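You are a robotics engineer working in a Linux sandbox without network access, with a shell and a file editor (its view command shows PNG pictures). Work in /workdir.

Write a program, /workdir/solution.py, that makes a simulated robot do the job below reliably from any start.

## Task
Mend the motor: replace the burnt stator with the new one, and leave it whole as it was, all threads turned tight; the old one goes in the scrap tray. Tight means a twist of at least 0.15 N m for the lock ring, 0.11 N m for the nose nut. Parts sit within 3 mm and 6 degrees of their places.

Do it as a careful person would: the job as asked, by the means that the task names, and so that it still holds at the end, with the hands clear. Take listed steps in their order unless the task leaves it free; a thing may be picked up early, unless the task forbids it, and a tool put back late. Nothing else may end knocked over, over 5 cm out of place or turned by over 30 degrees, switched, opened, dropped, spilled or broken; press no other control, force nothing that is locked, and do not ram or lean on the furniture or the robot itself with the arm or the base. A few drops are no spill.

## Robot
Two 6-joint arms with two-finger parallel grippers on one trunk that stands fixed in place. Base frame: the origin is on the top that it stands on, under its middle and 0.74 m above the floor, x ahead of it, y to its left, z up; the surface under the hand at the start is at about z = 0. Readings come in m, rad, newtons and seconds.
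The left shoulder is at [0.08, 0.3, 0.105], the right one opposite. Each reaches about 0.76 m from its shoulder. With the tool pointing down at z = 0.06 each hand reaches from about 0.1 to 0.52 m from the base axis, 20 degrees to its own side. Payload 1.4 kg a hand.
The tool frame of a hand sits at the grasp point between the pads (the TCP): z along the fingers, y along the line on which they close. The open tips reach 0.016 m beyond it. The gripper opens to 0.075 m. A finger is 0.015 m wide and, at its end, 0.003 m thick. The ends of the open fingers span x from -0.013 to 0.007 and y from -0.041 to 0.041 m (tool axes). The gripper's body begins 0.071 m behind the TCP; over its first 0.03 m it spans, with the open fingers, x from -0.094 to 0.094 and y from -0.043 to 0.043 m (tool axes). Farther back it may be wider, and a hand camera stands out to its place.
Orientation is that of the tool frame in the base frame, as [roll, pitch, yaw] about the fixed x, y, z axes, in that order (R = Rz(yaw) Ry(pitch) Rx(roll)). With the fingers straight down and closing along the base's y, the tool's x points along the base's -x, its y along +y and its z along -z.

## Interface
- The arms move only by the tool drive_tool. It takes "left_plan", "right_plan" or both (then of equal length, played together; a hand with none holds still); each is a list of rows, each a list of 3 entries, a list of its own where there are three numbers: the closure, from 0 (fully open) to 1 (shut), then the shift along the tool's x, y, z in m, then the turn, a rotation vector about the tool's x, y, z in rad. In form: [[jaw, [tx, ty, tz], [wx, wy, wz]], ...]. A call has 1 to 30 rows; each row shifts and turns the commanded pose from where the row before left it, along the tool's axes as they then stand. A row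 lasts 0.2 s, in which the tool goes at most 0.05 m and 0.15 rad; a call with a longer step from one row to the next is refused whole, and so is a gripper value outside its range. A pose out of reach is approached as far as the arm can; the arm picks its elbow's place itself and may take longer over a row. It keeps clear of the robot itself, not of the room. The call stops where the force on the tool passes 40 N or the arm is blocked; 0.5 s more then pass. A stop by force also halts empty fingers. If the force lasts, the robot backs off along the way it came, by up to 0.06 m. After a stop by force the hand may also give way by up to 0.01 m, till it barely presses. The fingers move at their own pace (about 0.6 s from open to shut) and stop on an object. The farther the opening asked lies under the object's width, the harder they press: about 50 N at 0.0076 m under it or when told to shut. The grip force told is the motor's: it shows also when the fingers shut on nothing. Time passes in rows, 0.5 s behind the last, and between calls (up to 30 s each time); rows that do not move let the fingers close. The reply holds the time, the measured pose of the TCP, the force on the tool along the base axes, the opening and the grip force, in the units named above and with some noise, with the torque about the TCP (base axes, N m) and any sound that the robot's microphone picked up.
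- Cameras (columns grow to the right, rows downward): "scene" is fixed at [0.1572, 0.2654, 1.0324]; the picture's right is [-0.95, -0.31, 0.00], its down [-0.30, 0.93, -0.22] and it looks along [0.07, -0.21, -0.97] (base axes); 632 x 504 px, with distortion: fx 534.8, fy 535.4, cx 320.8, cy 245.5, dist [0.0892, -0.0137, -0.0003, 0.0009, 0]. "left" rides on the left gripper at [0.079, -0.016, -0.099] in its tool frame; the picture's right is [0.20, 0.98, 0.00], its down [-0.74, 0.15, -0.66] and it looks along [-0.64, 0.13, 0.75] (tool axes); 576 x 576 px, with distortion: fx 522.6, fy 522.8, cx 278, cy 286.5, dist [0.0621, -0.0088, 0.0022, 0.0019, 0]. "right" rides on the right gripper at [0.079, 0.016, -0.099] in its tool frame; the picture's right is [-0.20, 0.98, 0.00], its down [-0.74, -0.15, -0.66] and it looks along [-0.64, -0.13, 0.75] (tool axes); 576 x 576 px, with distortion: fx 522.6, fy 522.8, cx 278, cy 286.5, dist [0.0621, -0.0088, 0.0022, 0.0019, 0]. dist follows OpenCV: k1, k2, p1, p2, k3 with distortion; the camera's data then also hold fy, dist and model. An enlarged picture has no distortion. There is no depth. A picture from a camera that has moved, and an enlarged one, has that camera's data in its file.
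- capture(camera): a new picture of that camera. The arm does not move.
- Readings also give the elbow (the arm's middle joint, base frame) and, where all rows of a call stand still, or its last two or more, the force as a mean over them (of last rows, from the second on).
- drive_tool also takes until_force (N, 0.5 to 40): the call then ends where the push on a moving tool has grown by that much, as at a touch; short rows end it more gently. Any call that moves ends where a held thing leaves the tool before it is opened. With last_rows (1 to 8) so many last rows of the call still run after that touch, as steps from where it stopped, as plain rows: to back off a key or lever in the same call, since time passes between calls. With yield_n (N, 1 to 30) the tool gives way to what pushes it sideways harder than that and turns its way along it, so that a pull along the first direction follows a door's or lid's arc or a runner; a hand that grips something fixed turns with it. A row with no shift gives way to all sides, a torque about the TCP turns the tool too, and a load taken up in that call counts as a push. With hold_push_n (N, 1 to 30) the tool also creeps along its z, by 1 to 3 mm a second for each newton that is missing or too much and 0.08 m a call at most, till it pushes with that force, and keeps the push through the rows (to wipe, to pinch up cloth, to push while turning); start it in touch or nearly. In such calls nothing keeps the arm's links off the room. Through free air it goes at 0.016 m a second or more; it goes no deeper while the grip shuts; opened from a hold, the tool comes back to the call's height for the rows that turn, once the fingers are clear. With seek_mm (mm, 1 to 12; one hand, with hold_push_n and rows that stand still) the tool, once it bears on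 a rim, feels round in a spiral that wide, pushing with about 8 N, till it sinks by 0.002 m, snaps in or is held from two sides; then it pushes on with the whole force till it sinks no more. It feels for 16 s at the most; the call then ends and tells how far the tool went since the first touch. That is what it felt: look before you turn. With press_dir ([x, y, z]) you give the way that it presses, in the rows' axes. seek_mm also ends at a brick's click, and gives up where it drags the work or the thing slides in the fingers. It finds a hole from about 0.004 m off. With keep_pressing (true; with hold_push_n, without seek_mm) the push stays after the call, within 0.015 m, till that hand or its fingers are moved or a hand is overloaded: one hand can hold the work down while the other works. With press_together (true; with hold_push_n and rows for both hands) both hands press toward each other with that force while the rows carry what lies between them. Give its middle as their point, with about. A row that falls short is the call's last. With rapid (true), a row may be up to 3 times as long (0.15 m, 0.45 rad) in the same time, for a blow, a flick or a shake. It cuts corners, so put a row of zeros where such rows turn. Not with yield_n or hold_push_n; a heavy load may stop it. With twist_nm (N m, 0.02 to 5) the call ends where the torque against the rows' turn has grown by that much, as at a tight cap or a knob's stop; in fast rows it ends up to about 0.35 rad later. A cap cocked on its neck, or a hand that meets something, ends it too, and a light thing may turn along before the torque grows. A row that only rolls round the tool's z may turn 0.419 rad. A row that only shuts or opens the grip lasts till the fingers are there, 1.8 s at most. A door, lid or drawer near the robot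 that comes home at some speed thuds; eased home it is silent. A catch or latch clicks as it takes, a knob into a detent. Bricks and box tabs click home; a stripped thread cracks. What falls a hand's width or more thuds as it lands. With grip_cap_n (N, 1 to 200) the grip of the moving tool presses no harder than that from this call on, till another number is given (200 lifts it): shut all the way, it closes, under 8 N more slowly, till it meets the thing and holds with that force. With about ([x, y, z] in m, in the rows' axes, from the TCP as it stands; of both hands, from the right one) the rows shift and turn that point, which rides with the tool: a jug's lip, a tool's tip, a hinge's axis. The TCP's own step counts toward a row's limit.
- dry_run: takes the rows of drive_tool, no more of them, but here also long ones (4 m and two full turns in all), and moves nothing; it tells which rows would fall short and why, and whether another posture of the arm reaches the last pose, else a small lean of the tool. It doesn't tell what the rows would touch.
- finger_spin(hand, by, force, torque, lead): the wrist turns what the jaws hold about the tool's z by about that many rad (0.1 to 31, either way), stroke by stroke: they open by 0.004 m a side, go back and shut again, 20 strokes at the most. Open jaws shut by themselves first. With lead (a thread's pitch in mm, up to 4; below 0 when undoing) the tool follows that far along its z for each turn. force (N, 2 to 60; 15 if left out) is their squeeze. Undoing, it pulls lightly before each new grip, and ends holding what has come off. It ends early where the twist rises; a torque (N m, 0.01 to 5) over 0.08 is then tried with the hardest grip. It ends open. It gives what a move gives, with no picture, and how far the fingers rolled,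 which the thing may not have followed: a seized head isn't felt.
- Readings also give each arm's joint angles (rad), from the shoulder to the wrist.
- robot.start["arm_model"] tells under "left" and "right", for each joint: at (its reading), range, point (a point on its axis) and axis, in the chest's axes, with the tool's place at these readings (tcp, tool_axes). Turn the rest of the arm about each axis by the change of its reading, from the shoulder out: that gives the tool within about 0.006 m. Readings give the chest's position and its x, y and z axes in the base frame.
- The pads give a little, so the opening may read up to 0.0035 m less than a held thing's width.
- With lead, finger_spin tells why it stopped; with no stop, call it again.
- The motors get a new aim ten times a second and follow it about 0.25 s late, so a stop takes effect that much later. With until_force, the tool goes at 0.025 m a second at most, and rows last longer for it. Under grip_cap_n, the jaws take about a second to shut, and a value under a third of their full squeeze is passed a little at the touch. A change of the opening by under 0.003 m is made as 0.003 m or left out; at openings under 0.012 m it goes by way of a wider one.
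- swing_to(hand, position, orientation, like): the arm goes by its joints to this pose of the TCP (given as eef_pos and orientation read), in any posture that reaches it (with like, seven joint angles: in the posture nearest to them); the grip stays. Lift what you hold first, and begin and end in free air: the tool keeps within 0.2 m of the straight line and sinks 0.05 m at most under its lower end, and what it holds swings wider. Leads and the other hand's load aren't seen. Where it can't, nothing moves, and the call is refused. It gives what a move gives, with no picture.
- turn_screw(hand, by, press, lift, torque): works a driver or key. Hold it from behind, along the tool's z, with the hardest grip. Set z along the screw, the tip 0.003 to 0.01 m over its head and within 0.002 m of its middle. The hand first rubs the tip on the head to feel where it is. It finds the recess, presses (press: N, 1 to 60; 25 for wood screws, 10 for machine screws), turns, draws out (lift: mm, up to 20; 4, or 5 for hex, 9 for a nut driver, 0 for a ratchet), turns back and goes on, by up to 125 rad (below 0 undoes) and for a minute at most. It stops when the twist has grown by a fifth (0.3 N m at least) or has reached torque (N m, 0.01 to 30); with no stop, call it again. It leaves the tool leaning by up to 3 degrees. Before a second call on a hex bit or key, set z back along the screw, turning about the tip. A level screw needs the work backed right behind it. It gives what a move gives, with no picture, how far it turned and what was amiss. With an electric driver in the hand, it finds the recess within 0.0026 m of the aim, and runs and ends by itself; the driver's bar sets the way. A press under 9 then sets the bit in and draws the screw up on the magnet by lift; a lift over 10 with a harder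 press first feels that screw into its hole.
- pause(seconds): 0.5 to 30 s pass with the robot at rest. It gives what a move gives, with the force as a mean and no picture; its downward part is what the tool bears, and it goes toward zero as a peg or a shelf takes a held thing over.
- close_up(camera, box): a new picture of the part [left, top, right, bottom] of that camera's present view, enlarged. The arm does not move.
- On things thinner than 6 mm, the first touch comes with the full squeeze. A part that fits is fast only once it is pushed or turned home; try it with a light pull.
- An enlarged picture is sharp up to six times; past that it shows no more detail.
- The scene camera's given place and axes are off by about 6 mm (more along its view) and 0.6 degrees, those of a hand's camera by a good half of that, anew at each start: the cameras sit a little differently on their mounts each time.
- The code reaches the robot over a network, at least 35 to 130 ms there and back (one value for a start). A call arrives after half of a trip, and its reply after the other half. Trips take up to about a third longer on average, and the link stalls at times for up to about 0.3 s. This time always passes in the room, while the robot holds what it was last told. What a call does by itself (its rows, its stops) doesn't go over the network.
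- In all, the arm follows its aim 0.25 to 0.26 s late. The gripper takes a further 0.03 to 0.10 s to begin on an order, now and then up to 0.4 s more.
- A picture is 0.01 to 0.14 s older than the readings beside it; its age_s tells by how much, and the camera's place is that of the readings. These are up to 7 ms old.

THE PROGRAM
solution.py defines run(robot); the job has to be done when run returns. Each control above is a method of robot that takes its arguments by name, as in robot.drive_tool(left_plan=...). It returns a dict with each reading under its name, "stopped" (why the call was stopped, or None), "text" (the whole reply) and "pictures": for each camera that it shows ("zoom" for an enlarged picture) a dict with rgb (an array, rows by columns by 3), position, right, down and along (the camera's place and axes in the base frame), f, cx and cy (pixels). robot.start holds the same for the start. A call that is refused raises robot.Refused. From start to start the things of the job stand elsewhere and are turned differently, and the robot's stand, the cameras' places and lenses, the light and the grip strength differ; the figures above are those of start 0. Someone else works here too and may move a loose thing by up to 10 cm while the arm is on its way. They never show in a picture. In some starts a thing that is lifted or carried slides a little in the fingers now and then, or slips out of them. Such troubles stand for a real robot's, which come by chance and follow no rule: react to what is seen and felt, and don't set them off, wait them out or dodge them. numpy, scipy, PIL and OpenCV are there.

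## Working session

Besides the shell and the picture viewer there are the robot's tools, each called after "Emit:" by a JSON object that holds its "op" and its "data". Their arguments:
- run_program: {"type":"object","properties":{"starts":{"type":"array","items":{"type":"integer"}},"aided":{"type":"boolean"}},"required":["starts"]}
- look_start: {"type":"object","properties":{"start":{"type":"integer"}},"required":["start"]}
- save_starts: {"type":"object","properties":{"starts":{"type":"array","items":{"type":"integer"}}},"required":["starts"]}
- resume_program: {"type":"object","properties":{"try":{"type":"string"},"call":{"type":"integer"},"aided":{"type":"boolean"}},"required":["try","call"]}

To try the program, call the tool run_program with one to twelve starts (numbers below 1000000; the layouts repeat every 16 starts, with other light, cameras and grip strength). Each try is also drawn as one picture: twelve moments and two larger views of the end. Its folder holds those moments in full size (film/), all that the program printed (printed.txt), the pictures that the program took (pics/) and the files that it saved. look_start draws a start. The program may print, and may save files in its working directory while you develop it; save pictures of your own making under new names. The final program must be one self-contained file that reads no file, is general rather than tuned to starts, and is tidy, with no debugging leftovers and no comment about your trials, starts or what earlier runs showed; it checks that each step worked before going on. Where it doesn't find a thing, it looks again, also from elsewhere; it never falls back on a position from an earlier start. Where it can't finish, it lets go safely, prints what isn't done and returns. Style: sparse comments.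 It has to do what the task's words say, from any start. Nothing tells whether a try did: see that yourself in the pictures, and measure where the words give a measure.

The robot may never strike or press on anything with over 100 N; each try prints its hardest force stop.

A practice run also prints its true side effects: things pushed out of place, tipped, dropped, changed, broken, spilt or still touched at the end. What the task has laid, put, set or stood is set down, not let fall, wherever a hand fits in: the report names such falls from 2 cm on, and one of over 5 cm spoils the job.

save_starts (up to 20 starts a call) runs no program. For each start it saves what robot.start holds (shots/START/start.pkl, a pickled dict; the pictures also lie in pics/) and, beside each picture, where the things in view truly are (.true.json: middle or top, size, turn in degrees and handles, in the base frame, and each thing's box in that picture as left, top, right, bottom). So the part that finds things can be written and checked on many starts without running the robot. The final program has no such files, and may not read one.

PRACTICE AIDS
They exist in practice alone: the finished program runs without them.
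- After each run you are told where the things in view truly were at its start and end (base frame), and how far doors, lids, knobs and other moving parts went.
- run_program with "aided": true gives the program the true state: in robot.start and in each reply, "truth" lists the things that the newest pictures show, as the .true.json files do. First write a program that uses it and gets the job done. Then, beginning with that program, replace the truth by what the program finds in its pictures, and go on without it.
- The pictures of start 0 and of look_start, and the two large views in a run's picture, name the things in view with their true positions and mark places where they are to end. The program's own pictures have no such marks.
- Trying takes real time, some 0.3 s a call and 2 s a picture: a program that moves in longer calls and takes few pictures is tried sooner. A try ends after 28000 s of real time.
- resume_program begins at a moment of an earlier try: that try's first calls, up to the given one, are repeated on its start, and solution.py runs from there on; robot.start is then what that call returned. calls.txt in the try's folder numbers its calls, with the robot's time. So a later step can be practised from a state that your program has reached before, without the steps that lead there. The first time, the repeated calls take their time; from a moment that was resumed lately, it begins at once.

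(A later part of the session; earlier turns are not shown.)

```bash
cd /workdir && cat src/dev_tail.py src/exp9.py mk.py ed.py sy.sh lg.py vw.py lib.py rp.py; ls; ls tries | tail -30
```

```text
import pickle as _pk, time as _tm, io as _io, base64 as _b64, zlib as _zl, sys as _sys
np.set_printoptions(linewidth=220, suppress=True, precision=1)
_LOG = []
_TXT = []
_CK = {}
_VIEWS = []
_P = []
_J = []
_RESUME = None
_KINDS = ('NUT', 'WASHER', 'PROPELLER', 'BELL', 'SPACER', 'RING', 'OLD', 'NEW', 'TRAY', 'BASE')
_DEPTH = [0]


def say(*a):
    _TXT.append('#%d t%d ' % ((_P[0].n, _P[0].clock) if _P else (0, 0)) + ' ' * _DEPTH[0] + ' '.join(('%.2f' % x) if isinstance(x, float) else str(x) for x in a))


class _Pick(_pk.Pickler):
    def persistent_id(s, o):
        if isinstance(o, _Proxy): return 'robot'
        if isinstance(o, (Kind, Patch)): return next(k for k in _KINDS if globals()[k] is o)
        if isinstance(o, type) and o.__module__ == _Proxy.__module__ and globals().get(o.__name__) is o: return o.__name__


class _Unpick(_pk.Unpickler):
    def persistent_load(s, k):
        return _P[0] if k == 'robot' else globals()[k]


def _dump(obj):
    b = _io.BytesIO(); _Pick(b, 4).dump(obj); return _zl.compress(b.getvalue())


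def checkpoint(tag, obj):
    _CK[tag] = (_P[0].n, _dump((_P[0].n, _P[0].truth, obj)))


def truth(name):
    t = _P[0].truth.get('long propeller' if name == 'propeller' else name)
    return t and '{%s z%s yaw %s tilt %s n%d}' % (t['centre'][:2], t['foot_top_z'][0], t['yaw'], t['tilt'], t['n'])


class _Proxy:
    def __init__(s, robot):
        s._r = robot; s.start = robot.start; s.Refused = robot.Refused; s.n = 0; s.truth = {}; s.clock = 0
        s._keep('start', {}, robot.start)

    def _keep(s, name, kw, r):
        s.clock = r.get('clock', s.clock)
        for t in r.get('truth', []):
            if 'centre' in t: s.truth[t['name']] = dict(t, n=s.n)
        _LOG.append((s.n, name, kw, {k: (v if k != 'pictures' else {c: {a: b for a, b in p.items() if a != 'rgb'} for c, p in v.items()}) for k, v in r.items()}))

    def __getattr__(s, name):
        f = getattr(s._r, name)

        def g(**kw):
            r = f(**kw); s.n += 1; s._keep(name, kw, r)
            extra = [l for l in r['text'].split('\n') if l and not l.startswith(('left_', 'right_', 'chest', 'clock', 'left joints', 'truth', 'stops so far', 'every row'))]
            if name not in ('capture', 'close_up') and (r.get('stopped') or extra):
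                say('!!', name, str(extra)[:230])
            return r
        return g


def _short(x):
    if isinstance(x, Kind): return x.name.split()[-1]
    if isinstance(x, np.ndarray) and x.shape == (4, 4): return 'T%s tilt %.0f yaw %.0f' % (x[:3, 3] * 1e3, np.degrees(np.arccos(min(1, abs(x[2, 2])))), bearing(x[:2, 0]) / DEG)
    if isinstance(x, np.ndarray) and x.shape == (2,): return str(x * 1e3)
    if isinstance(x, (bool, np.bool_)) or x is None: return str(x)
    if isinstance(x, (float, int, np.floating)): return '%.4g' % x
    if isinstance(x, tuple) and len(x) < 4: return '(' + ' '.join(_short(v) for v in x) + ')'
    return '.'


def _state():
    h = _J[0].hand; s = h.stance(h.pose)
    t = '| tcp%s r%.2f l%.2f w%.1f' % (np.r_[s[:2] - h.motor[:2, 3], s[2]] * 1e3, s[3], -s[5], h.width * 1e3)
    if h.held: t += ' foot%s hold%s %.1f' % (((h.pose @ h.hold)[:3, 3] - h.motor[:3, 3]) * 1e3, h.hold[:3, 3] * 1e3, h.lean / DEG)
    return t + ' tw%.2f' % h.twist


def _trace(cls, name, enter=False, state=True, real=False):
    f = getattr(cls, name)

    def g(self, *a, **kw):
        head = name + '(' + ' '.join(_short(x) for x in a) + ')'
        if enter: say(head); _DEPTH[0] += 1
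        try:
            r = f(self, *a, **kw)
        except (Mishap, Trouble) as e:
            if not getattr(e, 'told', 0): say('** %s in %s: %s' % (type(e).__name__, head, str(e)[:150]), _state()); e.told = 1
            raise
        finally:
            if enter: _DEPTH[0] -= 1
        if not enter: say(head, '->', _short(r), _state() if state else '', (truth(a[0].name) or '') if real and isinstance(a[0], Kind) else '')
        return r
    setattr(cls, name, g)


for _n in 'survey take_off put_on recover search fetch pick park scrap offer unscrew screw_on retire'.split(): _trace(Job, _n, True)
for _n in 'twirl comes_away measure press tighten set_down'.split(): _trace(Job, _n)
_trace(Hand, 'shut'); _trace(Hand, 'learn_seat', state=False)
_trace(Bench, 'sight', state=False, real=True); _trace(Bench, 'level_on_shaft', state=False, real=True); _trace(Edges, 'sharpen', state=False)
_look, _learn, _persist, _scene = Hand.look, Hand.learn_plate, Job.persist, Job.scene


def _keepview(h, v, tag):
    v.rec = dict(n=_P[0].n, tag=tag, name=_J[0].todo[0][1].name if _J[0].todo else None, gain=v.gain, f=v.f, c=v.c, k=v.k, pose=v.pose, given=v.given, q=h.q, play=h.swivel - h.q[0], tool=h.pose, motor=h.motor, width=h.width, hold=h.hold if h.held else None, truth=dict(_P[0].truth))
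    _VIEWS.append(v.rec); return v


def _learn2(h, v, *a):
    before = h.pose; ok = _learn(h, v, *a); d = gap(h.pose, before)
    v.rec.update(pose=v.pose, tool=h.pose, motor=h.motor)
    if not ok or a or norm(d[:3]) > 1.2 * MM: say('plate', ok, d * ([1e3] * 3 + [57.3] * 3), h.state[h.MOTOR] * [1e3, 1e3, 57.3])
    return ok


def _persist2(job, step, kind):
    checkpoint(job.todo[0][0].split()[1] + '_' + kind.name.split()[-1], job)
    return _persist(job, step, kind)


Hand.look = lambda h, box=None: _keepview(h, _look(h, box), _sys._getframe(1).f_code.co_name if not box else 'zoom_' + _sys._getframe(2).f_code.co_name)
_zoom = Hand.zoom


def _zoom2(h, view, kind, pose):
    v = _zoom(h, view, kind, pose); v.rec['part'] = pose; return v


Hand.zoom = _zoom2
Job.scene = lambda job: _keepview(job.hand, _scene(job), 'scene')
Hand.learn_plate, Job.persist = _learn2, _persist2
_init = Job.__init__
Job.__init__ = lambda job, robot: (_J.append(job), _init(job, robot))[1]
_run = run


def run(robot):
    p = _Proxy(robot); _P.append(p); t = _tm.time(); c = _tm.process_time()
    try:
        if _RESUME:
            p.n, p.truth, job = _Unpick(_io.BytesIO(_zl.decompress(_b64.b64decode(_RESUME)))).load()
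            _J.append(job)
            if 'resume' in globals(): resume(p, job)
            else: job.mend(); job.retire()
        else:
            _run(p)
    except Exception:
        import traceback; say(traceback.format_exc()); print(traceback.format_exc()[-600:])
    finally:
        say('real', round(_tm.time() - t), 'cpu', round(_tm.process_time() - c), 'calls', p.n)
        if _J: checkpoint('end', _J[0])
        _pk.dump(_LOG, open('log.pkl', 'wb')); _pk.dump(_CK, open('ck.pkl', 'wb')); open('say.txt', 'w').write('\n'.join(_TXT) + '\n')
        _pk.dump(_VIEWS, open('views.pkl', 'wb'))


_park0, _scrap0, _lev0 = Job.park, Job.scrap, Bench.level_on_shaft


def _probe(job):
    if job.todo[0][0] == 'take off':
        job.measure()


def _lev(b, kind, view):
    r = _lev0(b, kind, view)
    if r is not None: b.hand.zoom(view, kind, flat(b.axis, 0, r))
    return r


Job.park = lambda job, kind: (_probe(job), _park0(job, kind))[1]
Job.scrap = lambda job, kind: (_probe(job), _scrap0(job, kind))[1]
Bench.level_on_shaft = _lev
# usage: mk.py "files" [run tag]
import sys,pickle,base64,ast
src=''.join(open('/workdir/src/'+f+'.py').read() for f in sys.argv[1].split())+open('/workdir/src/dev_tail.py').read()
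if len(sys.argv)>2:
    n,b=pickle.load(open('/workdir/runs/%s/ck.pkl'%sys.argv[2],'rb'))[sys.argv[3]]
    src=src.replace('_RESUME = None','_RESUME = %r'%base64.b64encode(b).decode());print('resume at call',n)
ast.parse(src);open('/workdir/solution.py','w').write(src)
def sub(p,*pairs):
    p='/workdir/src/'+p+'.py';s=open(p).read()
    for a,b in zip(pairs[::2],pairs[1::2]):
        if isinstance(a,tuple):
            i=s.index(a[0]);j=s.index(a[1],i) if a[1] else len(s);s=s[:i]+b+s[j:]
        else:
            assert s.count(a)==1,(s.count(a),a);s=s.replace(a,b)
    open(p,'w').write(s)
#!/bin/bash
# sy.sh run from to
grep -v 'twirl\|comes_away(.*False\|learn_seat\|dry_run' runs/$1/say.txt | awk -v a=${2:-0} -v b=${3:-9999} '{n=substr($1,2)+0; if(n>=a&&n<=b)print}' | sed 's/ tilt 0//g;s/ -> None |/ |/;s/  */ /g' | cut -c1-${W:-190}
import sys,pickle,numpy as np
from lib import *
globals().update(load_src('10_base.py','20_plate.py','25_parts.py','30_hand.py'))
np.set_printoptions(linewidth=220,suppress=True,precision=1)
L=pickle.load(open('runs/%s/log.pkl'%sys.argv[1],'rb'))
rng=[tuple(map(int,a.split('-'))) for a in sys.argv[2:]]
aim=tool_pose(L[0][3])
for n,name,kw,r in L[1:]:
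    if 'left_eef_pos' not in r:continue
    before=aim
    if name=='drive_tool':
        for j,t,w in kw['left_plan']: aim=aim@frame(t,turn(w))
    read=tool_pose(r)
    if any(a<=n<=b for a,b in rng):
        print(n,'%.1f'%r['clock'],name[:5],len(kw.get('left_plan',[])),'d',(aim-before)[:3,3]*1e3,'read',read[:3,3]*1e3,'lag',gap(aim,read)*[1e3,1e3,1e3,57,57,57],'F',np.array(r['left_contact_force']),'w%.1f'%(r['left_grip_width']*1e3))
    if r.get('stopped'): aim=read
import sys
from lib import *
from mont import mont
V=views(sys.argv[1])
if len(sys.argv)==2:
    print(' '.join('%d:%s/%s'%(v['n'],v['tag'],(v['name'] or '').split(' ')[-1]) for v in V))
else:
    N={v['n']:v for v in V}; a=sys.argv[3:]; box=None
    if ',' in a[0]: box=tuple(map(int,a.pop(0).split(',')))
    import numpy as np
    ims=[np.array(Image.open(N[int(i)]['file']).convert('RGB').crop(box)) for i in a]
    mont(ims,'tmp/m.png',int(sys.argv[2]),1500//int(sys.argv[2]),a)
import sys,glob,json,pickle,os
from PIL import Image
def load_src(*files):
    g={'__name__':'sol'}
    src=''.join(open('/workdir/src/'+f).read() for f in files)
    exec(compile(src,'sol','exec'),g);return {k:v for k,v in g.items() if k!='__name__'}
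def pic(f):
    f=f[:-4] if f.endswith('.png') else f
    import numpy as np
    p=json.load(open(f+'.json'));p['rgb']=np.array(Image.open(f+'.png').convert('RGB'));return p
def views(run):
    import numpy as np
    V=pickle.load(open('/workdir/runs/%s/views.pkl'%run,'rb'))
    F=sorted((f for f in glob.glob('/workdir/runs/%s/pics/*.png'%run) if not os.path.basename(f).startswith('000') and 'right' not in f),key=lambda f:int(os.path.basename(f).split('_')[0]))
    assert len(F)==len(V),(len(F),len(V))
    for v,f in zip(V,F): v['file']=f
    return V
def as_view(g,v):
    import numpy as np
    w=g['View'](pic(v['file']),v['gain']); w.pose=v['pose']
    if v['tag']!='scene': w.hidden=g['hand_mask'](w,g['inverse'](v['tool'])@v['pose'],v['width'])
    return w
from lib import *
import numpy as np
from mont import mont
g=load_src('10_base.py','20_plate.py','25_parts.py','30_hand.py','40_job.py');globals().update(g)
np.set_printoptions(linewidth=220,suppress=True,precision=1)
K={k.name:k for k in (NUT,WASHER,PROPELLER,BELL,SPACER,RING,OLD,NEW)}
class Fake:
    def __init__(s,run):
        s.L=pickle.load(open('runs/%s/log.pkl'%run,'rb'));s.V={v['n']:v for v in views(run)}
        s.start=dict(s.L[0][3]);s.start['pictures']={'left':pic('runs/%s/pics/000_left'%run)};s.n=0
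    def capture(s,camera): return {'pictures':{camera:pic(s.V[s.n]['file'])}}
    def close_up(s,camera,box): return {'pictures':{'zoom':pic(s.V[s.n]['file'])}}
    def play(s,hand,upto=10**6):
        for n,name,kw,r in s.L[1:]:
            if n>upto:return
            s.n=n
            if 'left_eef_pos' in r: hand.take(r)
            if n in s.V and s.V[n]['tag']!='scene' and not s.V[n]['tag'].startswith('zoom'): yield n,s.V[n]['tag']
def overlay(hand,w):
    im=np.clip(w.rgb,0,255).astype(np.uint8);M=hand.motor
    P=np.vstack([plate_outline(apply(inverse(M),w.pose[:3,3]))[0],SCREWS,[[0,0,.103],[0,0,.088]]])
    for p in w.project(apply(M,P)):
        if abs(p).max()<2000: cv2.circle(im,tuple(p.round().astype(int)),2,(255,255,0),-1)
    return im
if __name__=='__main__':
    F=Fake(sys.argv[1]);h=Hand(F);seated=False;ims=[];vs=[];found=False
    for n,tag in F.play(h,int(sys.argv[2])):
        if tag=='sweep':
            w=h.look();vs.append(w);seated=seated or h.learn_seat(w);continue
        if not found:
            p=PLATE_PATCH.find(vs,h.chain.base+0.33*heading(-0.4),0.25,HALF_TURN,count=2)[0];h.state[h.MOTOR]=*p[:2,3],bearing(p[:2,0]);found=True
        w=h.look();ok=h.learn_plate(w,tag=='watch');print(n,tag,ok,h.state[h.MOTOR]*[1e3,1e3,57.3],'off',h.state[:6]*57.3,'sag',h.state[6:9]*57.3,'seat',h.state[9:15]*([1e3]*3+[57.3]*3));ims.append(overlay(h,w))
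    mont(ims,'tmp/m.png',3,576)
build.sh
c1.py
c2.py
c3.py
c4.py
c5.py
c6.py
c7.py
e1.py
e2.py
e3.py
ed.py
f1.py
f2.py
geo.py
kin0.py
lg.py
lib.py
mk.py
mont.py
p1.py
p2.py
p3.py
pics
rp.py
runs
shots
solution.py
src
src_v1
src_v2
start0
sy.sh
tmp
v1.py
vw.py
w1.pyls: cannot access 'tries': No such file or directory
```

```bash
cd /workdir && ls runs; nproc; W=200 ./sy.sh 021_start30 0 9999 | awk 'NR<=400' | grep -v 'plate True\|^#[0-9]* t[0-9]* *shut(\(nut\|ring\)' | cut -c1-200 | head -190
```

```text
002_start0
003_start14
004_start0
005_start0
005_start4
005_start7
007_start14
008_start24
008_start8
009_start0
010_start0
011_start0
012_start0
013_start0
014_start0
014_start1
014_start13
014_start16
014_start2
014_start3
015_start14
016_start14
017_start14
018_start4
018_start8
019_start19
019_start23
019_start26
019_start30
020_start19
020_start8
021_start0
021_start1
021_start22
021_start23
021_start30
021_start8
2
#0 t0 survey()
#22 t14 plate False [0. 0. 0. 0. 0. 0.] [340. 167.5 40. ]
#34 t27 plate False [0. 0. 0. 0. 0. 0.] [325.2 163.6 45.8]
#34 t27 search(stator [76. 42.])
#37 t34 sight(stator . [76. 42.] 0.12) -> T[69.3 47.7 -3.6] yaw -0 {[0.071, 0.055] z0.0 yaw 179.0 n37}
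#37 t34 take_off(nut)
#41 t39 level_on_shaft(nut .) -> 0.0781 {[0.325, 0.17] z0.078 yaw -135.0 n41}
#41 t39 unscrew(nut)
#119 t191 comes_away(0.08573) -> True | tcp[ 0.9 0.7 111.1] r1.94 l0.01 w20.8 foot[ 0.7 -0.4 93.8] hold[ 1.2 0. 17.3] -0.0 tw-0.06 
#120 t192 park(nut)
#122 t192 sharpen(nut T[325. 162.4 97.2] tilt 1 yaw 84 . .) -> (0.7507 T[324.9 163.6 94.8] tilt 2 yaw 84) 
#122 t192 measure() | tcp[ 1.6 1.2 113.7] r1.94 l0.01 w20.8 foot[ 0.5 0.2 94.8] hold[ 1.2 0.9 18.9] 2.0 tw0.01 
#131 t200 sight(nut . [244.5 218.1] 0.02) -> T[243.2 217.9 -0.1] yaw -0 {[0.245, 0.222] z0.0 yaw -72.0 n131}
#131 t200 set_down(nut T[244.5 220.8 19. ] tilt 2 yaw -92 0.043) | tcp[-79.2 53.3 47.1] r1.96 l0.03 w42.8 tw-0.01 
#131 t200 take_off(washer)
#134 t205 level_on_shaft(washer .) -> 0.0686 {[0.325, 0.17] z0.07 yaw -135.0 n134}
#137 t209 shut(washer T[324.3 163.3 70. ] yaw -27 35) | tcp[ 1.3 -0.7 84.7] r-0.00 l0.00 w22.4 foot[-0. -0. 70.] hold[ 1.5 0. 14.7] 0.1 tw0.03 
#138 t210 park(washer)
#140 t210 sharpen(washer T[323.1 163.8 92.6] yaw -27 . .) -> (0.9283 T[323.2 163.9 92.7] yaw -27) 
#140 t210 measure() | tcp[ 0.7 -0.9 108.1] r0.00 l-0.01 w22.4 foot[-1.1 0.6 92.7] hold[ 2.2 0.4 15.4] -0.8 tw0.03 
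#149 t220 sight(washer . [320.4 301.6] 0.02) -> T[319.5 302.8 -1.8] yaw 0 {[0.32, 0.307] z0.0 yaw -92.0 n149}
#149 t220 set_down(washer T[322.4 303.1 16.1] tilt 1 yaw -157 0.045) | tcp[ -0.3 137.6 43.9] r0.39 l-0.02 w45.2 tw0.03 
#149 t220 take_off(propeller)
#152 t224 level_on_shaft(propeller .) -> 0.05863 {[0.325, 0.17] z0.06 yaw -140.0 n152}
#155 t228 shut(propeller T[324. 163.4 60. ] yaw 46 35) | tcp[ 0.8 1. 77.3] r1.28 l0.01 w22.8 foot[-0.1 0.1 60. ] hold[ 1.3 0. 17.3] 0.3 tw-0.01 
#156 t229 park(propeller)
#158 t229 sharpen(propeller T[323.4 163.5 94.1] tilt 1 yaw 46 . .) -> (0.8464 T[323.7 164. 93.7] tilt 1 yaw 46) 
#158 t229 measure() | tcp[ 0.2 0.2 111.9] r1.28 l0.00 w22.8 foot[-0.5 0.5 93.7] hold[ 0.3 0.6 18.2] 0.4 tw0.00 
#166 t239 sight(propeller . [353.6 365. ] 0.02) -> T[353.5 364.3 -0.1] yaw 118 {[0.354, 0.371] z0.0 yaw -62.0 n166}
#166 t239 set_down(propeller T[353.1 365.9 18.2] yaw -56 0.044) | tcp[ 28.2 200.4 45.3] r1.95 l0.01 w43.6 tw-0.01 
#166 t239 take_off(bell)
#171 t249 level_on_shaft(bell .) -> 0.02277 {[0.325, 0.17] z0.023 yaw -135.0 n171}
#174 t254 shut(bell T[324.2 163.5 23. ] yaw -27 35) | tcp[ 0.5 -0. 47. ] r0.00 l-0.00 w52.8 foot[ 0.1 0.2 23. ] hold[ 0.4 0. 24. ] -0.1 tw0.04 
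#175 t256 park(bell)
#177 t256 sharpen(bell T[325.9 163.3 94.6] yaw -27 . .) -> (0.6394 T[326.1 163.3 94.7] tilt 1 yaw -27) 
#177 t256 measure() | tcp[ 2.1 -0.7 118.6] r0.00 l-0.01 w52.8 foot[ 1.8 -0.2 94.7] hold[ 0.3 0.2 23.9] -0.7 tw-0.01 
#185 t266 sight(bell . [228.1 443.8] 0.02) -> T[226.9 444.1 0.2] yaw -0 {[0.226, 0.449] z0.0 yaw -67.0 n185}
#185 t266 set_down(bell T[227.3 443.7 24.1] tilt 1 yaw -139 0.074) | tcp[-97.6 279. 50.8] r-0.00 l-0.01 w74.0 tw-0.05 
#185 t266 take_off(spacer)
#187 t269 !! drive_tool ['stopped in row 2 (left hand): the held thing left the tool; the commanded pose is now the measured one']
#187 t269 ** Mishap in take_off(spacer): stopped in row 2 (left hand): the held thing left the tool; the commanded pose is now the measured one | tcp[-97.4 278.9 97.7] r0.01 l-0.01 w36.0 tw0.03
#187 t269 recover(spacer)
#191 t275 level_on_shaft(spacer .) -> 0.04585 {[0.325, 0.17] z0.046 yaw -135.0 n191}
#191 t275 take_off(spacer)
#194 t276 level_on_shaft(spacer .) -> 0.04616 {[0.325, 0.17] z0.046 yaw -135.0 n194}
#197 t279 shut(spacer T[324.1 163.5 46. ] yaw -27 35) | tcp[ 0.1 -0.2 63.5] r0.00 l0.00 w14.0 foot[-0. -0.1 46. ] hold[ 0.1 0. 17.5] 0.1 tw-0.02 
#198 t281 park(spacer)
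#200 t281 sharpen(spacer T[322.1 164.8 97.6] tilt 1 yaw -27 . .) -> (0.7228 T[322.4 164.2 98.2] tilt 1 yaw -27) 
#200 t281 measure() | tcp[ -0.6 1.2 114. ] r0.00 l-0.01 w14.0 foot[-1.7 0.8 98.2] hold[ 0.6 -0.9 15.8] 0.7 tw0.04 
#208 t289 sight(spacer . [233.4 78.4] 0.02) -> T[234.6 78.6 0.9] yaw -0 {[0.237, 0.084] z0.0 yaw -166.0 n208}
#208 t289 set_down(spacer T[235. 80.9 16.1] tilt 1 yaw 128 0.036) | tcp[-90.7 -82.2 43.7] r-0.00 l0.01 w36.0 tw0.01 
#208 t289 take_off(ring)
#212 t294 level_on_shaft(ring .) -> 0.036 {[0.325, 0.17] z0.036 yaw -135.0 n212}
#212 t294 unscrew(ring)
#258 t384 comes_away(0.04053) -> True | tcp[-0.6 2.1 67.5] r1.94 l0.00 w26.4 foot[-0.8 1.4 49.2] hold[ 0.8 0. 18.3] -0.1 tw-0.02 
#259 t385 park(ring)
#261 t385 sharpen(ring T[323.4 162.2 98.8] tilt 2 yaw 84 . .) -> (0.4794 T[323.4 162.4 99.1] tilt 1 yaw 84) 
#261 t385 measure() | tcp[ 0.1 1.5 115.1] r1.94 l0.00 w26.4 foot[-0.4 -1.2 99.1] hold[ 2.8 0.1 16. ] 1.7 tw-0.02 
#268 t393 sight(ring . [184.4 143.7] 0.02) -> T[183.8 143.7 0.1] yaw -0 {[0.186, 0.148] z0.0 yaw 68.0 n268}
#268 t393 set_down(ring T[185.6 145.3 16.2] tilt 2 yaw -120 0.048) | tcp[-139.3 -16.6 45.9] r1.94 l0.02 w48.4 tw0.08 
#268 t393 take_off(stator)
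#272 t399 level_on_shaft(stator .) -> 0.0209 {[0.325, 0.17] z0.022 yaw -135.0 n272}
#275 t402 shut(stator T[323.7 163.4 22. ] yaw -28 35) | tcp[-0.6 1.3 38.5] r-0.00 l-0.00 w40.4 foot[ 0.4 0.7 22. ] hold[-1.2 0. 16.5] -0.2 tw0.03 
#276 t404 scrap(stator)
#278 t404 sharpen(stator T[323.1 163.8 92.2] tilt 2 yaw -28 . .) -> (0.3474 T[324.4 163.6 90.7] tilt 1 yaw -28) 
#278 t404 measure() | tcp[ -2.2 0.5 111.4] r0.00 l-0.01 w40.4 foot[ 0.5 0.1 90.7] hold[-2.9 0.9 20.6] 0.3 tw-0.05 
#278 t404 search(. [226. -64.])
#281 t407 sight(. . [226. -64.] 0.12) -> T[216. -58. 0.] yaw 44 
#284 t410 sight(. . [216. -58.] 0.03) -> T[216. -56. 0.] yaw 44 
#291 t416 sight(stator . [215.1 -58.9] 0.02) -> T[214.5 -58.4 3.5] yaw 0 {[0.219, -0.052] z0.004 yaw -152.0 n291}
#291 t416 set_down(stator T[213.2 -56.6 24.6] yaw 136 0.0536) | tcp[-112.1 -219.3 52.9] r0.39 l-0.00 w53.2 tw0.01 
#291 t416 put_on(stator)
#291 t416 fetch(stator)
#291 t416 pick(stator .)
#472 t453 sight(stator . [69.3 47.8] 0.02) -> T[68.3 51.7 10.4] tilt 16 yaw -160 {[0.071, 0.055] z0.0 yaw 179.0 n472}
#474 t454 sight(stator . [66.5 51.3] 0.02) -> T[68.2 51.2 -2.8] yaw 0 {[0.071, 0.055] z0.0 yaw 179.0 n474}
#475 t454 sharpen(stator T[68.2 51.2 -2.8] yaw 0 .) -> (0.2881 T[68.1 51.7 -3.5] yaw 0) 
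#478 t459 shut(stator T[68.2 51.2 -2.8] yaw 0 35) | tcp[-253.5 -110.6 21.3] r1.55 l-0.23 w40.8 foot[-255.6 -110.5 -2.8] hold[-3.4 0. 24. ] -13.0 tw0.00 
#479 t460 offer(stator)
#482 t463 sharpen(stator T[325.4 163.6 99.5] tilt 2 yaw 57 . .) -> (0.2981 T[325.5 165. 95.4] tilt 2 yaw 57) 
#482 t463 measure() | tcp[ 2.7 1.2 123.6] r1.48 l-0.21 w40.8 foot[ 1.7 -0.2 99.5] hold[-3.4 0. 24. ] -13.0 tw-0.03 
#486 t466 sharpen(stator T[323.1 161.8 64.6] tilt 1 yaw 57 . .) -> (0.3469 T[322.2 160.1 70.7] yaw 57) 
#486 t466 measure() | tcp[ 1.9 2.4 82. ] r1.49 l-0.22 w40.8 foot[-1.5 -3.3 70.7] hold[ 4. -0.1 12.6] -13.1 tw0.04 
#499 t488 ** Mishap in press(0.022): the new stator does not go down the shaft | tcp[ 2.6 3.3 39.7] r1.49 l-0.26 w40.8 foot[-1. -2.8 28.5] hold[ 4. -0.1 12.6] -13.1 tw0.02
#499 t488 recover(stator)
#499 t488 put_on(stator)
#499 t488 offer(stator)
#502 t490 sharpen(stator T[324.8 166.2 93.7] tilt 3 yaw 57 . .) -> (0.4575 T[323.8 164. 98.8] tilt 3 yaw 57) 
#502 t490 measure() | tcp[ 4.1 7.4 107.4] r1.47 l-0.23 w40.8 foot[ 0.2 0.6 98.8] hold[ 5.7 -0.4 10.1] -16.0 tw-0.02 
#506 t493 sharpen(stator T[325. 165.2 51.9] tilt 1 yaw 57 . .) -> (0.4678 T[323.8 163.3 57.7] yaw 57) 
#506 t493 measure() | tcp[ 4.8 7. 66.1] r1.47 l-0.27 w40.8 foot[ 0.4 -0.2 57.7] hold[ 5.9 -0. 10.4] -15.9 tw0.02 
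#518 t514 ** Mishap in press(0.022): the new stator does not go down the shaft | tcp[ 3.4 4.1 39.9] r1.48 l-0.29 w40.8 foot[-1. -3.3 31.7] hold[ 5.9 -0. 10.4] -15.9 tw-0.04
#518 t514 recover(stator)
#518 t514 put_on(stator)
#518 t514 offer(stator)
#521 t515 sharpen(stator T[324.5 163.9 89.5] tilt 2 yaw 57 . .) -> (0.4274 T[324. 162.4 93.2] tilt 1 yaw 57) 
#521 t515 measure() | tcp[ 4.3 5.6 102. ] r1.48 l-0.29 w40.8 foot[ 0.6 -1.1 93.2] hold[ 4.9 -0.4 10.6] -17.0 tw0.07 
#525 t518 sharpen(stator T[324.2 165.8 50.5] yaw 57 . .) -> (0.3919 T[323.5 164.7 56.2] tilt 1 yaw 57) 
#525 t518 measure() | tcp[ 3.8 7.3 66.9] r1.47 l-0.29 w40.8 foot[ 0.2 1.2 56.2] hold[ 3.7 -0.1 12.2] -16.6 tw0.07 
#538 t539 ** Mishap in press(0.022): the new stator does not go down the shaft | tcp[ 2.9 2.9 39.7] r1.50 l-0.30 w40.8 foot[-0.6 -3.3 29.1] hold[ 3.7 -0.1 12.2] -16.6 tw-0.03
#538 t539 recover(stator)
#538 t539 put_on(stator)
#538 t539 offer(stator)
#541 t540 sharpen(stator T[323.8 163.5 94. ] tilt 2 yaw 58 . .) -> (0.4101 T[323.4 162.3 97.3] tilt 2 yaw 58) 
#541 t540 measure() | tcp[ 3.8 5.5 106.3] r1.48 l-0.30 w40.8 foot[ 0. -1.2 97.3] hold[ 4.8 -0.4 10.8] -18.3 tw0.05 
#545 t543 sharpen(stator T[324.6 165.9 53.3] tilt 2 yaw 57 . .) -> (0.4037 T[323.7 164.4 58.9] tilt 1 yaw 57) 
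#545 t543 measure() | tcp[ 4. 7.2 68.2] r1.47 l-0.31 w40.8 foot[ 0.4 0.9 58.9] hold[ 4. -0.2 11.1] -18.7 tw0.03 
#557 t564 ** Mishap in press(0.022): the new stator does not go down the shaft | tcp[ 3.5 3.4 39.1] r1.49 l-0.35 w40.8 foot[-0.2 -3.1 30. ] hold[ 4. -0.2 11.1] -18.7 tw-0.02
#557 t564 recover(stator)
#557 t564 put_on(stator)
#557 t564 offer(stator)
#560 t565 sharpen(stator T[324. 165.1 97.2] tilt 11 yaw 57 . .) -> (0.4411 T[323.9 164.5 95.9] tilt 10 yaw 57) 
#560 t565 measure() | tcp[ 3.4 5.5 105. ] r1.48 l-0.33 w40.8 foot[ 0.6 0.9 95.9] hold[ 2.2 -0. 10.4] -28.6 tw-0.01 
#560 t565 ** Mishap in offer(stator): the new stator has turned in the fingers | tcp[ 3.4 5.5 105. ] r1.48 l-0.33 w40.8 foot[ 0.6 0.9 95.9] hold[ 2.2 -0. 10.4] -28.6 tw-0.01
#560 t565 recover(stator)
#560 t565 put_on(stator)
#560 t565 offer(stator)
#563 t567 sharpen(stator T[325. 165.1 90.1] tilt 1 yaw 57 . .) -> (0.3099 T[325. 165.2 89.9] tilt 2 yaw 57) 
#563 t567 measure() | tcp[ 5.7 7.2 106.9] r1.46 l-0.48 w40.8 foot[ 1.9 1.7 89.9] hold[-1.9 0.2 18.1] -25.7 tw0.03 
#567 t570 sharpen(stator T[325. 164.2 64.5] tilt 1 yaw 58 . .) -> (0.4264 T[324.9 164.2 66.1] tilt 1 yaw 58) 
#567 t570 measure() | tcp[ 5.5 6.5 75.7] r1.48 l-0.45 w40.8 foot[ 1.9 0.8 66.1] hold[ 1.9 0.1 11.5] -27.2 tw0.01 
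#577 t589 ** Mishap in press(0.022): the new stator does not go down the shaft | tcp[ 3.4 3.1 37.9] r1.49 l-0.50 w40.8 foot[-0.4 -3. 28.7] hold[ 1.9 0.1 11.5] -27.2 tw0.00
#577 t589 recover(stator)
#577 t589 put_on(stator)
#577 t589 offer(stator)
#580 t590 sharpen(stator T[323.6 165. 91.1] tilt 1 yaw 57 . .) -> (0.5082 T[324.1 164.3 95.8] tilt 2 yaw 57) 
#580 t590 measure() | tcp[ 4.5 6.8 104.9] r1.47 l-0.48 w40.8 foot[ 1.2 0.9 95.8] hold[ 1.8 -0.2 11.2] -29.3 tw-0.02 
#584 t593 sharpen(stator T[326.1 164.7 57. ] tilt 11 yaw 57 . .) -> (0.4477 T[326.1 164.6 58.7] tilt 12 yaw 57) 
#584 t593 measure() | tcp[ 5.6 5.5 64.9] r1.47 l-0.50 w40.8 foot[ 3.2 1.1 58.7] hold[ 1.3 -0.2 7.8] -40.5 tw0.00 
#595 t613 ** Mishap in press(0.022): the new stator does not go down the shaft | tcp[ 3.8 5.1 37.2] r1.50 l-0.73 w40.4 foot[ 0.7 -0.4 32.2] hold[ 1.3 -0.2 7.8] -40.5 tw-0.07
#595 t613 recover(stator)
#595 t613 put_on(stator)
#595 t613 offer(stator)
#595 t613 park(stator)
#602 t622 sight(stator . [387. 448.8] 0.02) -> T[385.2 447.6 -4.8] yaw 0 {[0.385, 0.454] z0.0 yaw -79.0 n602}
#602 t622 set_down(stator T[384.8 455.8 15.4] tilt 37 yaw -69 0.0616) | tcp[ 55.7 308.1 49.7] r1.43 l-0.66 w61.6 tw0.02 
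#602 t622 ** Mishap in offer(stator): the new stator needs another grip | tcp[ 55.7 308.1 49.7] r1.43 l-0.66 w61.6 tw0.02
#602 t622 recover(stator)
#603 t623 search(stator [385.2 447.6])
#606 t627 sight(stator . [385.2 447.6] 0.12) -> T[386.8 450.2 -2.7] yaw -0 {[0.385, 0.454] z0.0 yaw -79.0 n606}
#606 t627 put_on(stator)
#606 t627 fetch(stator)
#606 t627 pick(stator .)
#609 t631 sight(stator . [386.8 450.2] 0.02) -> T[386.2 448.6 -2.5] yaw 0 {[0.385, 0.454] z0.0 yaw -79.0 n609}
#611 t632 sight(stator . [386.2 448.6] 0.02) -> T[386.4 449. -1.9] yaw -0 {[0.385, 0.454] z0.0 yaw -79.0 n611}
#612 t632 sharpen(stator T[386.4 449. -1.9] yaw -0 .) -> (0.333 T[386.3 449.7 -3.3] yaw 0) 
#615 t635 shut(stator T[386.3 449.7 -3.3] yaw 0 35) | tcp[ 62.8 287.6 17.7] r1.56 l-0.00 w40.4 foot[ 63.4 286.3 -3.3] hold[ 1.4 0. 21. ] 0.1 tw-0.04 
#616 t636 offer(stator)
#619 t643 sharpen(stator T[324.3 164.6 100.3] tilt 1 yaw -141 . .) -> (0.3239 T[324.7 164.2 99.2] tilt 1 yaw -141) 
#619 t643 measure() | tcp[ 1.6 1.2 121. ] r0.00 l0.01 w40.0 foot[ 1.9 0.8 99.2] hold[-0.2 -0.1 21.8] -0.0 tw0.04 
#623 t646 sharpen(stator T[322.7 163.4 58.8] tilt 3 yaw -142 . .) -> (0.2954 T[323.5 163.1 56.9] tilt 3 yaw -142) 
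#623 t646 measure() | tcp[ 0.3 -0.5 80.5] r-0.00 l0.01 w40.0 foot[ 0.5 -0.8 58.7] hold[-0.2 -0.1 21.8] -0.0 tw0.03 
#629 t652 press(0.022) | tcp[ 1.3 -0.5 41.8] r0.00 l0.01 w40.0 foot[ 1.6 -0.8 20. ] hold[-0.2 -0.1 21.8] -0.0 tw-0.01 
#631 t652 sharpen(stator T[322.4 163.6 24.4] yaw -141 . .) -> (0.3102 T[323.7 163.1 21.2] tilt 1 yaw -141) 
#631 t652 measure() | tcp[ 1.2 -0.7 41.7] r0.00 l0.01 w40.0 foot[ 0.8 -0.3 21.2] hold[ 0.7 0.2 20.5] -0.2 tw-0.01 
#636 t656 level_on_shaft(stator .) -> 0.02093 {[0.325, 0.17] z0.022 yaw 141.0 n636}
#636 t656 put_on(ring)
#636 t656 fetch(ring)
#636 t656 pick(ring .)
#640 t662 sight(ring . [183.8 143.8] 0.02) -> T[183.8 144.2 0. ] yaw -0 {[0.186, 0.148] z0.0 yaw 68.0 n640}
#642 t663 sight(ring . [183.8 144.2] 0.02) -> T[183.8 144. 0.7] yaw -0 {[0.186, 0.148] z0.0 yaw 68.0 n642}
#643 t663 sharpen(ring T[183.8 144. 0.7] yaw -0 .) -> (0.5078 T[183.7 143.8 1.3] tilt 1 yaw -0) 
#647 t668 offer(ring)
#650 t671 sharpen(ring T[320.5 159.7 103.2] tilt 3 yaw 24 . .) -> (0.4871 T[320.4 160.2 102.6] tilt 2 yaw 24) 
#650 t671 measure() | tcp[ -1.5 -0.7 118. ] r1.95 l0.00 w26.4 foot[ -2.6 -3.3 102.6] hold[ 2.7 0.8 15.4] 2.1 tw-0.02 
#654 t674 sharpen(ring T[323.7 163.5 56.3] yaw 25 . .) -> (0.5152 T[323.6 163.1 57.1] tilt 1 yaw 25) 
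#654 t674 measure() | tcp[ 1.7 1.8 72.6] r1.95 l0.03 w26.4 foot[ 0.7 -0.4 57.1] hold[ 2.6 0.8 15.5] 2.1 tw-0.04 
#660 t682 press(0.03975) | tcp[ 0.8 0.7 56.5] r1.94 l0.03 w26.0 foot[-0.1 -1.3 40.9] hold[ 2.6 0.8 15.5] 2.1 tw0.01 
#662 t682 sharpen(ring T[323.1 162.3 40.4] tilt 1 yaw 24 . .) -> (0.526 T[323.1 161.7 41.2] tilt 2 yaw 24) 
#662 t682 measure() | tcp[ 0.8 0.4 57. ] r1.94 l0.03 w26.0 foot[ 0.2 -1.8 41.2] hold[ 2.8 0.4 15.7] 3.6 tw0.01 
#662 t682 screw_on(ring)
#700 t765 !! drive_tool ['stopped in row 3 (left hand): the torque grew by the amount asked; the commanded pose is now the measured one']
#712 t778 tighten(ring) -> True | tcp[-0. -0. 55.6] r0.31 l0.07 w26.4 foot[-0.2 0. 36. ] hold[ 1.6 0. 19.5] 4.2 tw0.34 
#716 t780 level_on_shaft(ring .) -> 0.03627 {[0.325, 0.17] z0.036 yaw 71.0 n716}
#716 t780 put_on(spacer)
#716 t780 fetch(spacer)
#716 t780 pick(spacer .)
#720 t785 sight(spacer . [234.6 78.6] 0.02) -> T[233.2 78.2 1.3] yaw 0 {[0.237, 0.084] z0.0 yaw -166.0 n720}
#722 t787 sight(spacer . [233.2 78.2] 0.02) -> T[234.1 77.5 0.8] yaw 0 {[0.237, 0.084] z0.0 yaw -166.0 n722}
#723 t787 sharpen(spacer T[234.1 77.5 0.8] yaw 0 .) -> (0.8083 T[233.6 77.7 1.8] yaw 0) 
#726 t790 shut(spacer T[233.6 77.7 1.8] yaw 0 35) | tcp[-89.1 -86.6 17.6] r0.00 l-0.00 w14.0 foot[-89.6 -86.1 1.8] hold[ 0.6 0. 15.8] -0.1 tw-0.05 
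#727 t791 offer(spacer)
#730 t794 sharpen(spacer T[322.6 162.4 99.5] yaw 24 . .) -> (0.7523 T[322.2 162.5 100.1] yaw 24) 
#730 t794 measure() | tcp[ 1.2 -1.6 115.3] r0.00 l0.01 w14.0 foot[ -0.6 -1. 100.1] hold[ 2. -0.2 15.2] 0.6 tw0.02 
#737 t801 press(0.046) | tcp[ 1.7 -0.4 62.1] r0.00 l0.01 w14.0 foot[ 0. 0.1 46.9] hold[ 2. -0.2 15.2] 0.6 tw-0.02 
#739 t801 sharpen(spacer T[323.5 163.1 44.7] tilt 1 yaw 25 . .) -> (0.5923 T[323. 163.5 46.1] yaw 25) 
#739 t801 measure() | tcp[ 1.8 -0.4 62. ] r0.00 l0.01 w14.0 foot[ 0.2 -0. 46.1] hold[ 1.8 -0.4 15.9] 0.9 tw-0.02 
#744 t804 level_on_shaft(spacer .) -> 0.04618 {[0.326, 0.169] z0.046 yaw -141.0 n744}
#744 t804 put_on(bell)
#744 t804 fetch(bell)
```

```bash
cd /workdir && python3 vw.py 021_start30 | tr ' ' '\n' | grep zoom | tr '\n' ' '; echo; cat e2.py; cat mont.py; cat shots/0/pics/*scene*.true.json 2>/dev/null | head -c 3500; ls shots/0 shots/0/pics
```

```text
41:zoom__zoom2/nut 122:zoom__zoom2/nut 134:zoom__zoom2/washer 140:zoom__zoom2/washer 152:zoom__zoom2/propeller 158:zoom__zoom2/propeller 171:zoom__zoom2/bell 177:zoom__zoom2/bell 191:zoom__zoom2/spacer 194:zoom__zoom2/spacer 200:zoom__zoom2/spacer 212:zoom__zoom2/ring 261:zoom__zoom2/ring 272:zoom__zoom2/stator 278:zoom__zoom2/stator 475:zoom__zoom2/stator 482:zoom__zoom2/stator 486:zoom__zoom2/stator 502:zoom__zoom2/stator 506:zoom__zoom2/stator 521:zoom__zoom2/stator 525:zoom__zoom2/stator 541:zoom__zoom2/stator 545:zoom__zoom2/stator 560:zoom__zoom2/stator 563:zoom__zoom2/stator 567:zoom__zoom2/stator 580:zoom__zoom2/stator 584:zoom__zoom2/stator 612:zoom__zoom2/stator 619:zoom__zoom2/stator 623:zoom__zoom2/stator 631:zoom__zoom2/stator 636:zoom__zoom2/stator 643:zoom__zoom2/ring 650:zoom__zoom2/ring 654:zoom__zoom2/ring 662:zoom__zoom2/ring 716:zoom__zoom2/ring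 723:zoom__zoom2/spacer 730:zoom__zoom2/spacer 739:zoom__zoom2/spacer 744:zoom__zoom2/spacer 751:zoom__zoom2/bell 758:zoom__zoom2/bell 762:zoom__zoom2/bell 771:zoom__zoom2/bell 776:zoom__zoom2/bell 784:zoom__zoom2/propeller 791:zoom__zoom2/propeller 800:zoom__zoom2/propeller 805:zoom__zoom2/propeller 811:zoom__zoom2/washer 818:zoom__zoom2/washer 825:zoom__zoom2/washer 830:zoom__zoom2/washer 836:zoom__zoom2/nut 843:zoom__zoom2/nut 849:zoom__zoom2/nut 852:zoom__zoom2/nut 859:zoom__zoom2/nut 862:zoom__zoom2/nut 868:zoom__zoom2/nut 951:zoom__zoom2/nut 
from lib import *
from mont import mont
import numpy as np
from scipy.optimize import minimize
g=load_src('10_base.py','20_plate.py','25_parts.py','30_hand.py','40_job.py');globals().update(g)
np.set_printoptions(linewidth=220,suppress=True,precision=2)
V=pickle.load(open('runs/013_start0/views.pkl','rb'))
def mkview(v):
    p=v['pose'];w=View(dict(rgb=v['rgb'],f=v['f'][0],cx=v['c'][0],cy=v['c'][1],position=p[:3,3],right=p[:3,0],down=p[:3,1],along=p[:3,2]),v['gain'])
    w.hidden=hand_mask(w,inverse(v['tool'])@v['pose'],v['width']);return w
def col(r,h,bore,c,b):
    s=[(bore,c),(bore+c,0),(r-b,0),(r,b),(r,h-b),(r-b,h),(bore+c,h),(bore,h-c)];return Kind('x',is_red,s,s,0)
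def draw(w,kind,pose):
    im=np.clip(w.rgb*1.2,0,255).astype(np.uint8);im=cv2.resize(im,None,fx=2,fy=2,interpolation=cv2.INTER_CUBIC)
    _,at,_=Edges(w).contour(kind,pose)
    for p in at: cv2.circle(im,tuple((p*2+0.5).round().astype(int)),2,(255,255,0),-1)
    c=at.mean(0).astype(int)*2;return im[max(c[1]-400,0):c[1]+400,max(c[0]-400,0):c[0]+400]
def fitdims(w,make,x0,pose,sp):
    E=Edges(w);best=None
    def model(x): return make(*x[6:]),nudged(pose,x[:6]*[MM,MM,MM,.01,.01,.01])
    x=np.r_[np.zeros(6),x0]
    for sig in (3,2,1.2):
        t=cv2.GaussianBlur(E.tone,(0,0),sig);gx,gy=(cv2.Sobel(t,cv2.CV_32F,*o)/8 for o in((1,0),(0,1)))
        def cost(x):
            k,p=model(x);_,at,ac=E.contour(k,p);ok=w.sample(at,w.hidden)==0;at,ac=at[ok],ac[ok]
            s=norm(w.sample(at,gx)*ac[:,:1]+w.sample(at,gy)*ac[:,1:],1)*sig
            return -np.mean(np.tanh(s/0.1))+1e-3*(x[3:6]**2).sum()
        r=minimize(cost,x,method='Powell',options=dict(xtol=.01,ftol=1e-4,direc=np.eye(len(x))*0.15,maxfev=1500));x=r.x
    print(x,r.fun);return model(x)
if __name__=='__main__':
  ims=[]
  for i,r,h,bore in((7,12.5,8,4.2),(14,12,10,4.2),(46,14,8,7.2)):
    v=V[i];w=mkview(v);k=col(r,h,bore,1,.4);T=v['tool'];E=Edges(w)
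    p0=T@frame([0,0,17*MM],DOWN)
    sc,p=max((E.search(k,shifted(p0,T[:3,2]*z),lattice(T[:3,0],T[:3,1],4*MM,.25*MM)) for z in np.arange(-6,6,.7)*MM),key=first)
    m,p=E.refine(k,p,np.array([2*MM]*3+[.02]*3),np.eye(3));print(sc,m,(inverse(T)@p)[:3,3]*1e3)
    k,p=fitdims(w,lambda h,bo,c,b:col(r,h,bo,c,b),[h,bore,1,.4],p,0);ims.append(draw(w,k,p));print((inverse(T)@p)[:3,3]*1e3)
  mont(ims,'tmp/m.png',3,600)
import sys
from PIL import Image, ImageDraw
def mont(files,out,cols=3,w=None,labels=None):
    ims=[Image.open(f).convert('RGB') if isinstance(f,str) else Image.fromarray(f) for f in files]
    if w: ims=[i.resize((w,int(i.height*w/i.width)),Image.LANCZOS) for i in ims]
    W=max(i.width for i in ims);H=max(i.height for i in ims)
    rows=(len(ims)+cols-1)//cols
    M=Image.new('RGB',(W*cols,H*rows))
    for k,i in enumerate(ims):
        l=labels[k] if labels else (files[k].split('/')[-1] if isinstance(files[k],str) else str(k))
        ImageDraw.Draw(i).text((3,3),l,fill=(255,255,0))
        M.paste(i,(k%cols*W,k//cols*H))
    M.save(out)
if __name__=='__main__':
    mont(sys.argv[4:],sys.argv[1],int(sys.argv[2]),int(sys.argv[3]) or None)
{"time_s": 0.0, "things": [{"name": "new stator", "centre": [0.19, 0.178, 0.007], "size": [0.042, 0.042, 0.014], "yaw": 155.0, "tilt": 0, "foot_top_z": [0.0, 0.014], "box": [306, 305, 329, 328]}, {"name": "rotor bell", "centre": [0.325, 0.099, 0.041], "size": [0.054, 0.053, 0.036], "yaw": -135.0, "tilt": 0, "foot_top_z": [0.023, 0.06], "box": [246, 236, 277, 267]}, {"name": "long propeller", "centre": [0.325, 0.099, 0.065], "size": [0.254, 0.029, 0.01], "yaw": -135.0, "tilt": 0, "foot_top_z": [0.06, 0.07], "box": [197, 217, 323, 281]}, {"name": "propeller washer", "centre": [0.325, 0.099, 0.074], "size": [0.025, 0.025, 0.008], "yaw":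 -135.0, "tilt": 0, "foot_top_z": [0.07, 0.078], "box": [254, 244, 267, 255]}, {"name": "nose nut", "centre": [0.325, 0.099, 0.091], "size": [0.023, 0.023, 0.025], "yaw": -135.0, "tilt": 0, "foot_top_z": [0.078, 0.103], "box": [253, 239, 267, 254]}, {"name": "burnt stator", "centre": [0.325, 0.099, 0.029], "size": [0.042, 0.042, 0.014], "yaw": -135.0, "tilt": 0, "foot_top_z": [0.022, 0.036], "box": [258, 253, 272, 262]}, {"name": "scrap tray", "top": [0.168, -0.098, 0.004], "size": [0.12, 0.08], "yaw": -47.0}, {"name": "scrap tray", "centre": [0.168, -0.098, 0.013], "size": [0.13, 0.09, 0.025], "yaw": -47.0, "tilt": 0, "foot_top_z": [0.0, 0.025], "box": [339, 149, 407, 224]}, {"name": "leaflet", "centre": [0.558, -0.138, 0.133], "size": [0.42, 0.193, 0.265], "yaw": -121.0, "tilt": 0, "foot_top_z": [0.0, 0.265], "box": [18, -21, 304, 212]}]}shots/0:
pics
start.pkl

shots/0/pics:
000_left.json
000_left.png
000_left.true.json
000_right.json
000_right.png
000_right.true.json
000_scene.json
000_scene.png
000_scene.true.json
```

```bash
cd /workdir && python3 vw.py 021_start30 3 272 278 475 482 486 612 619 631 636
```

```text
(no output)
```

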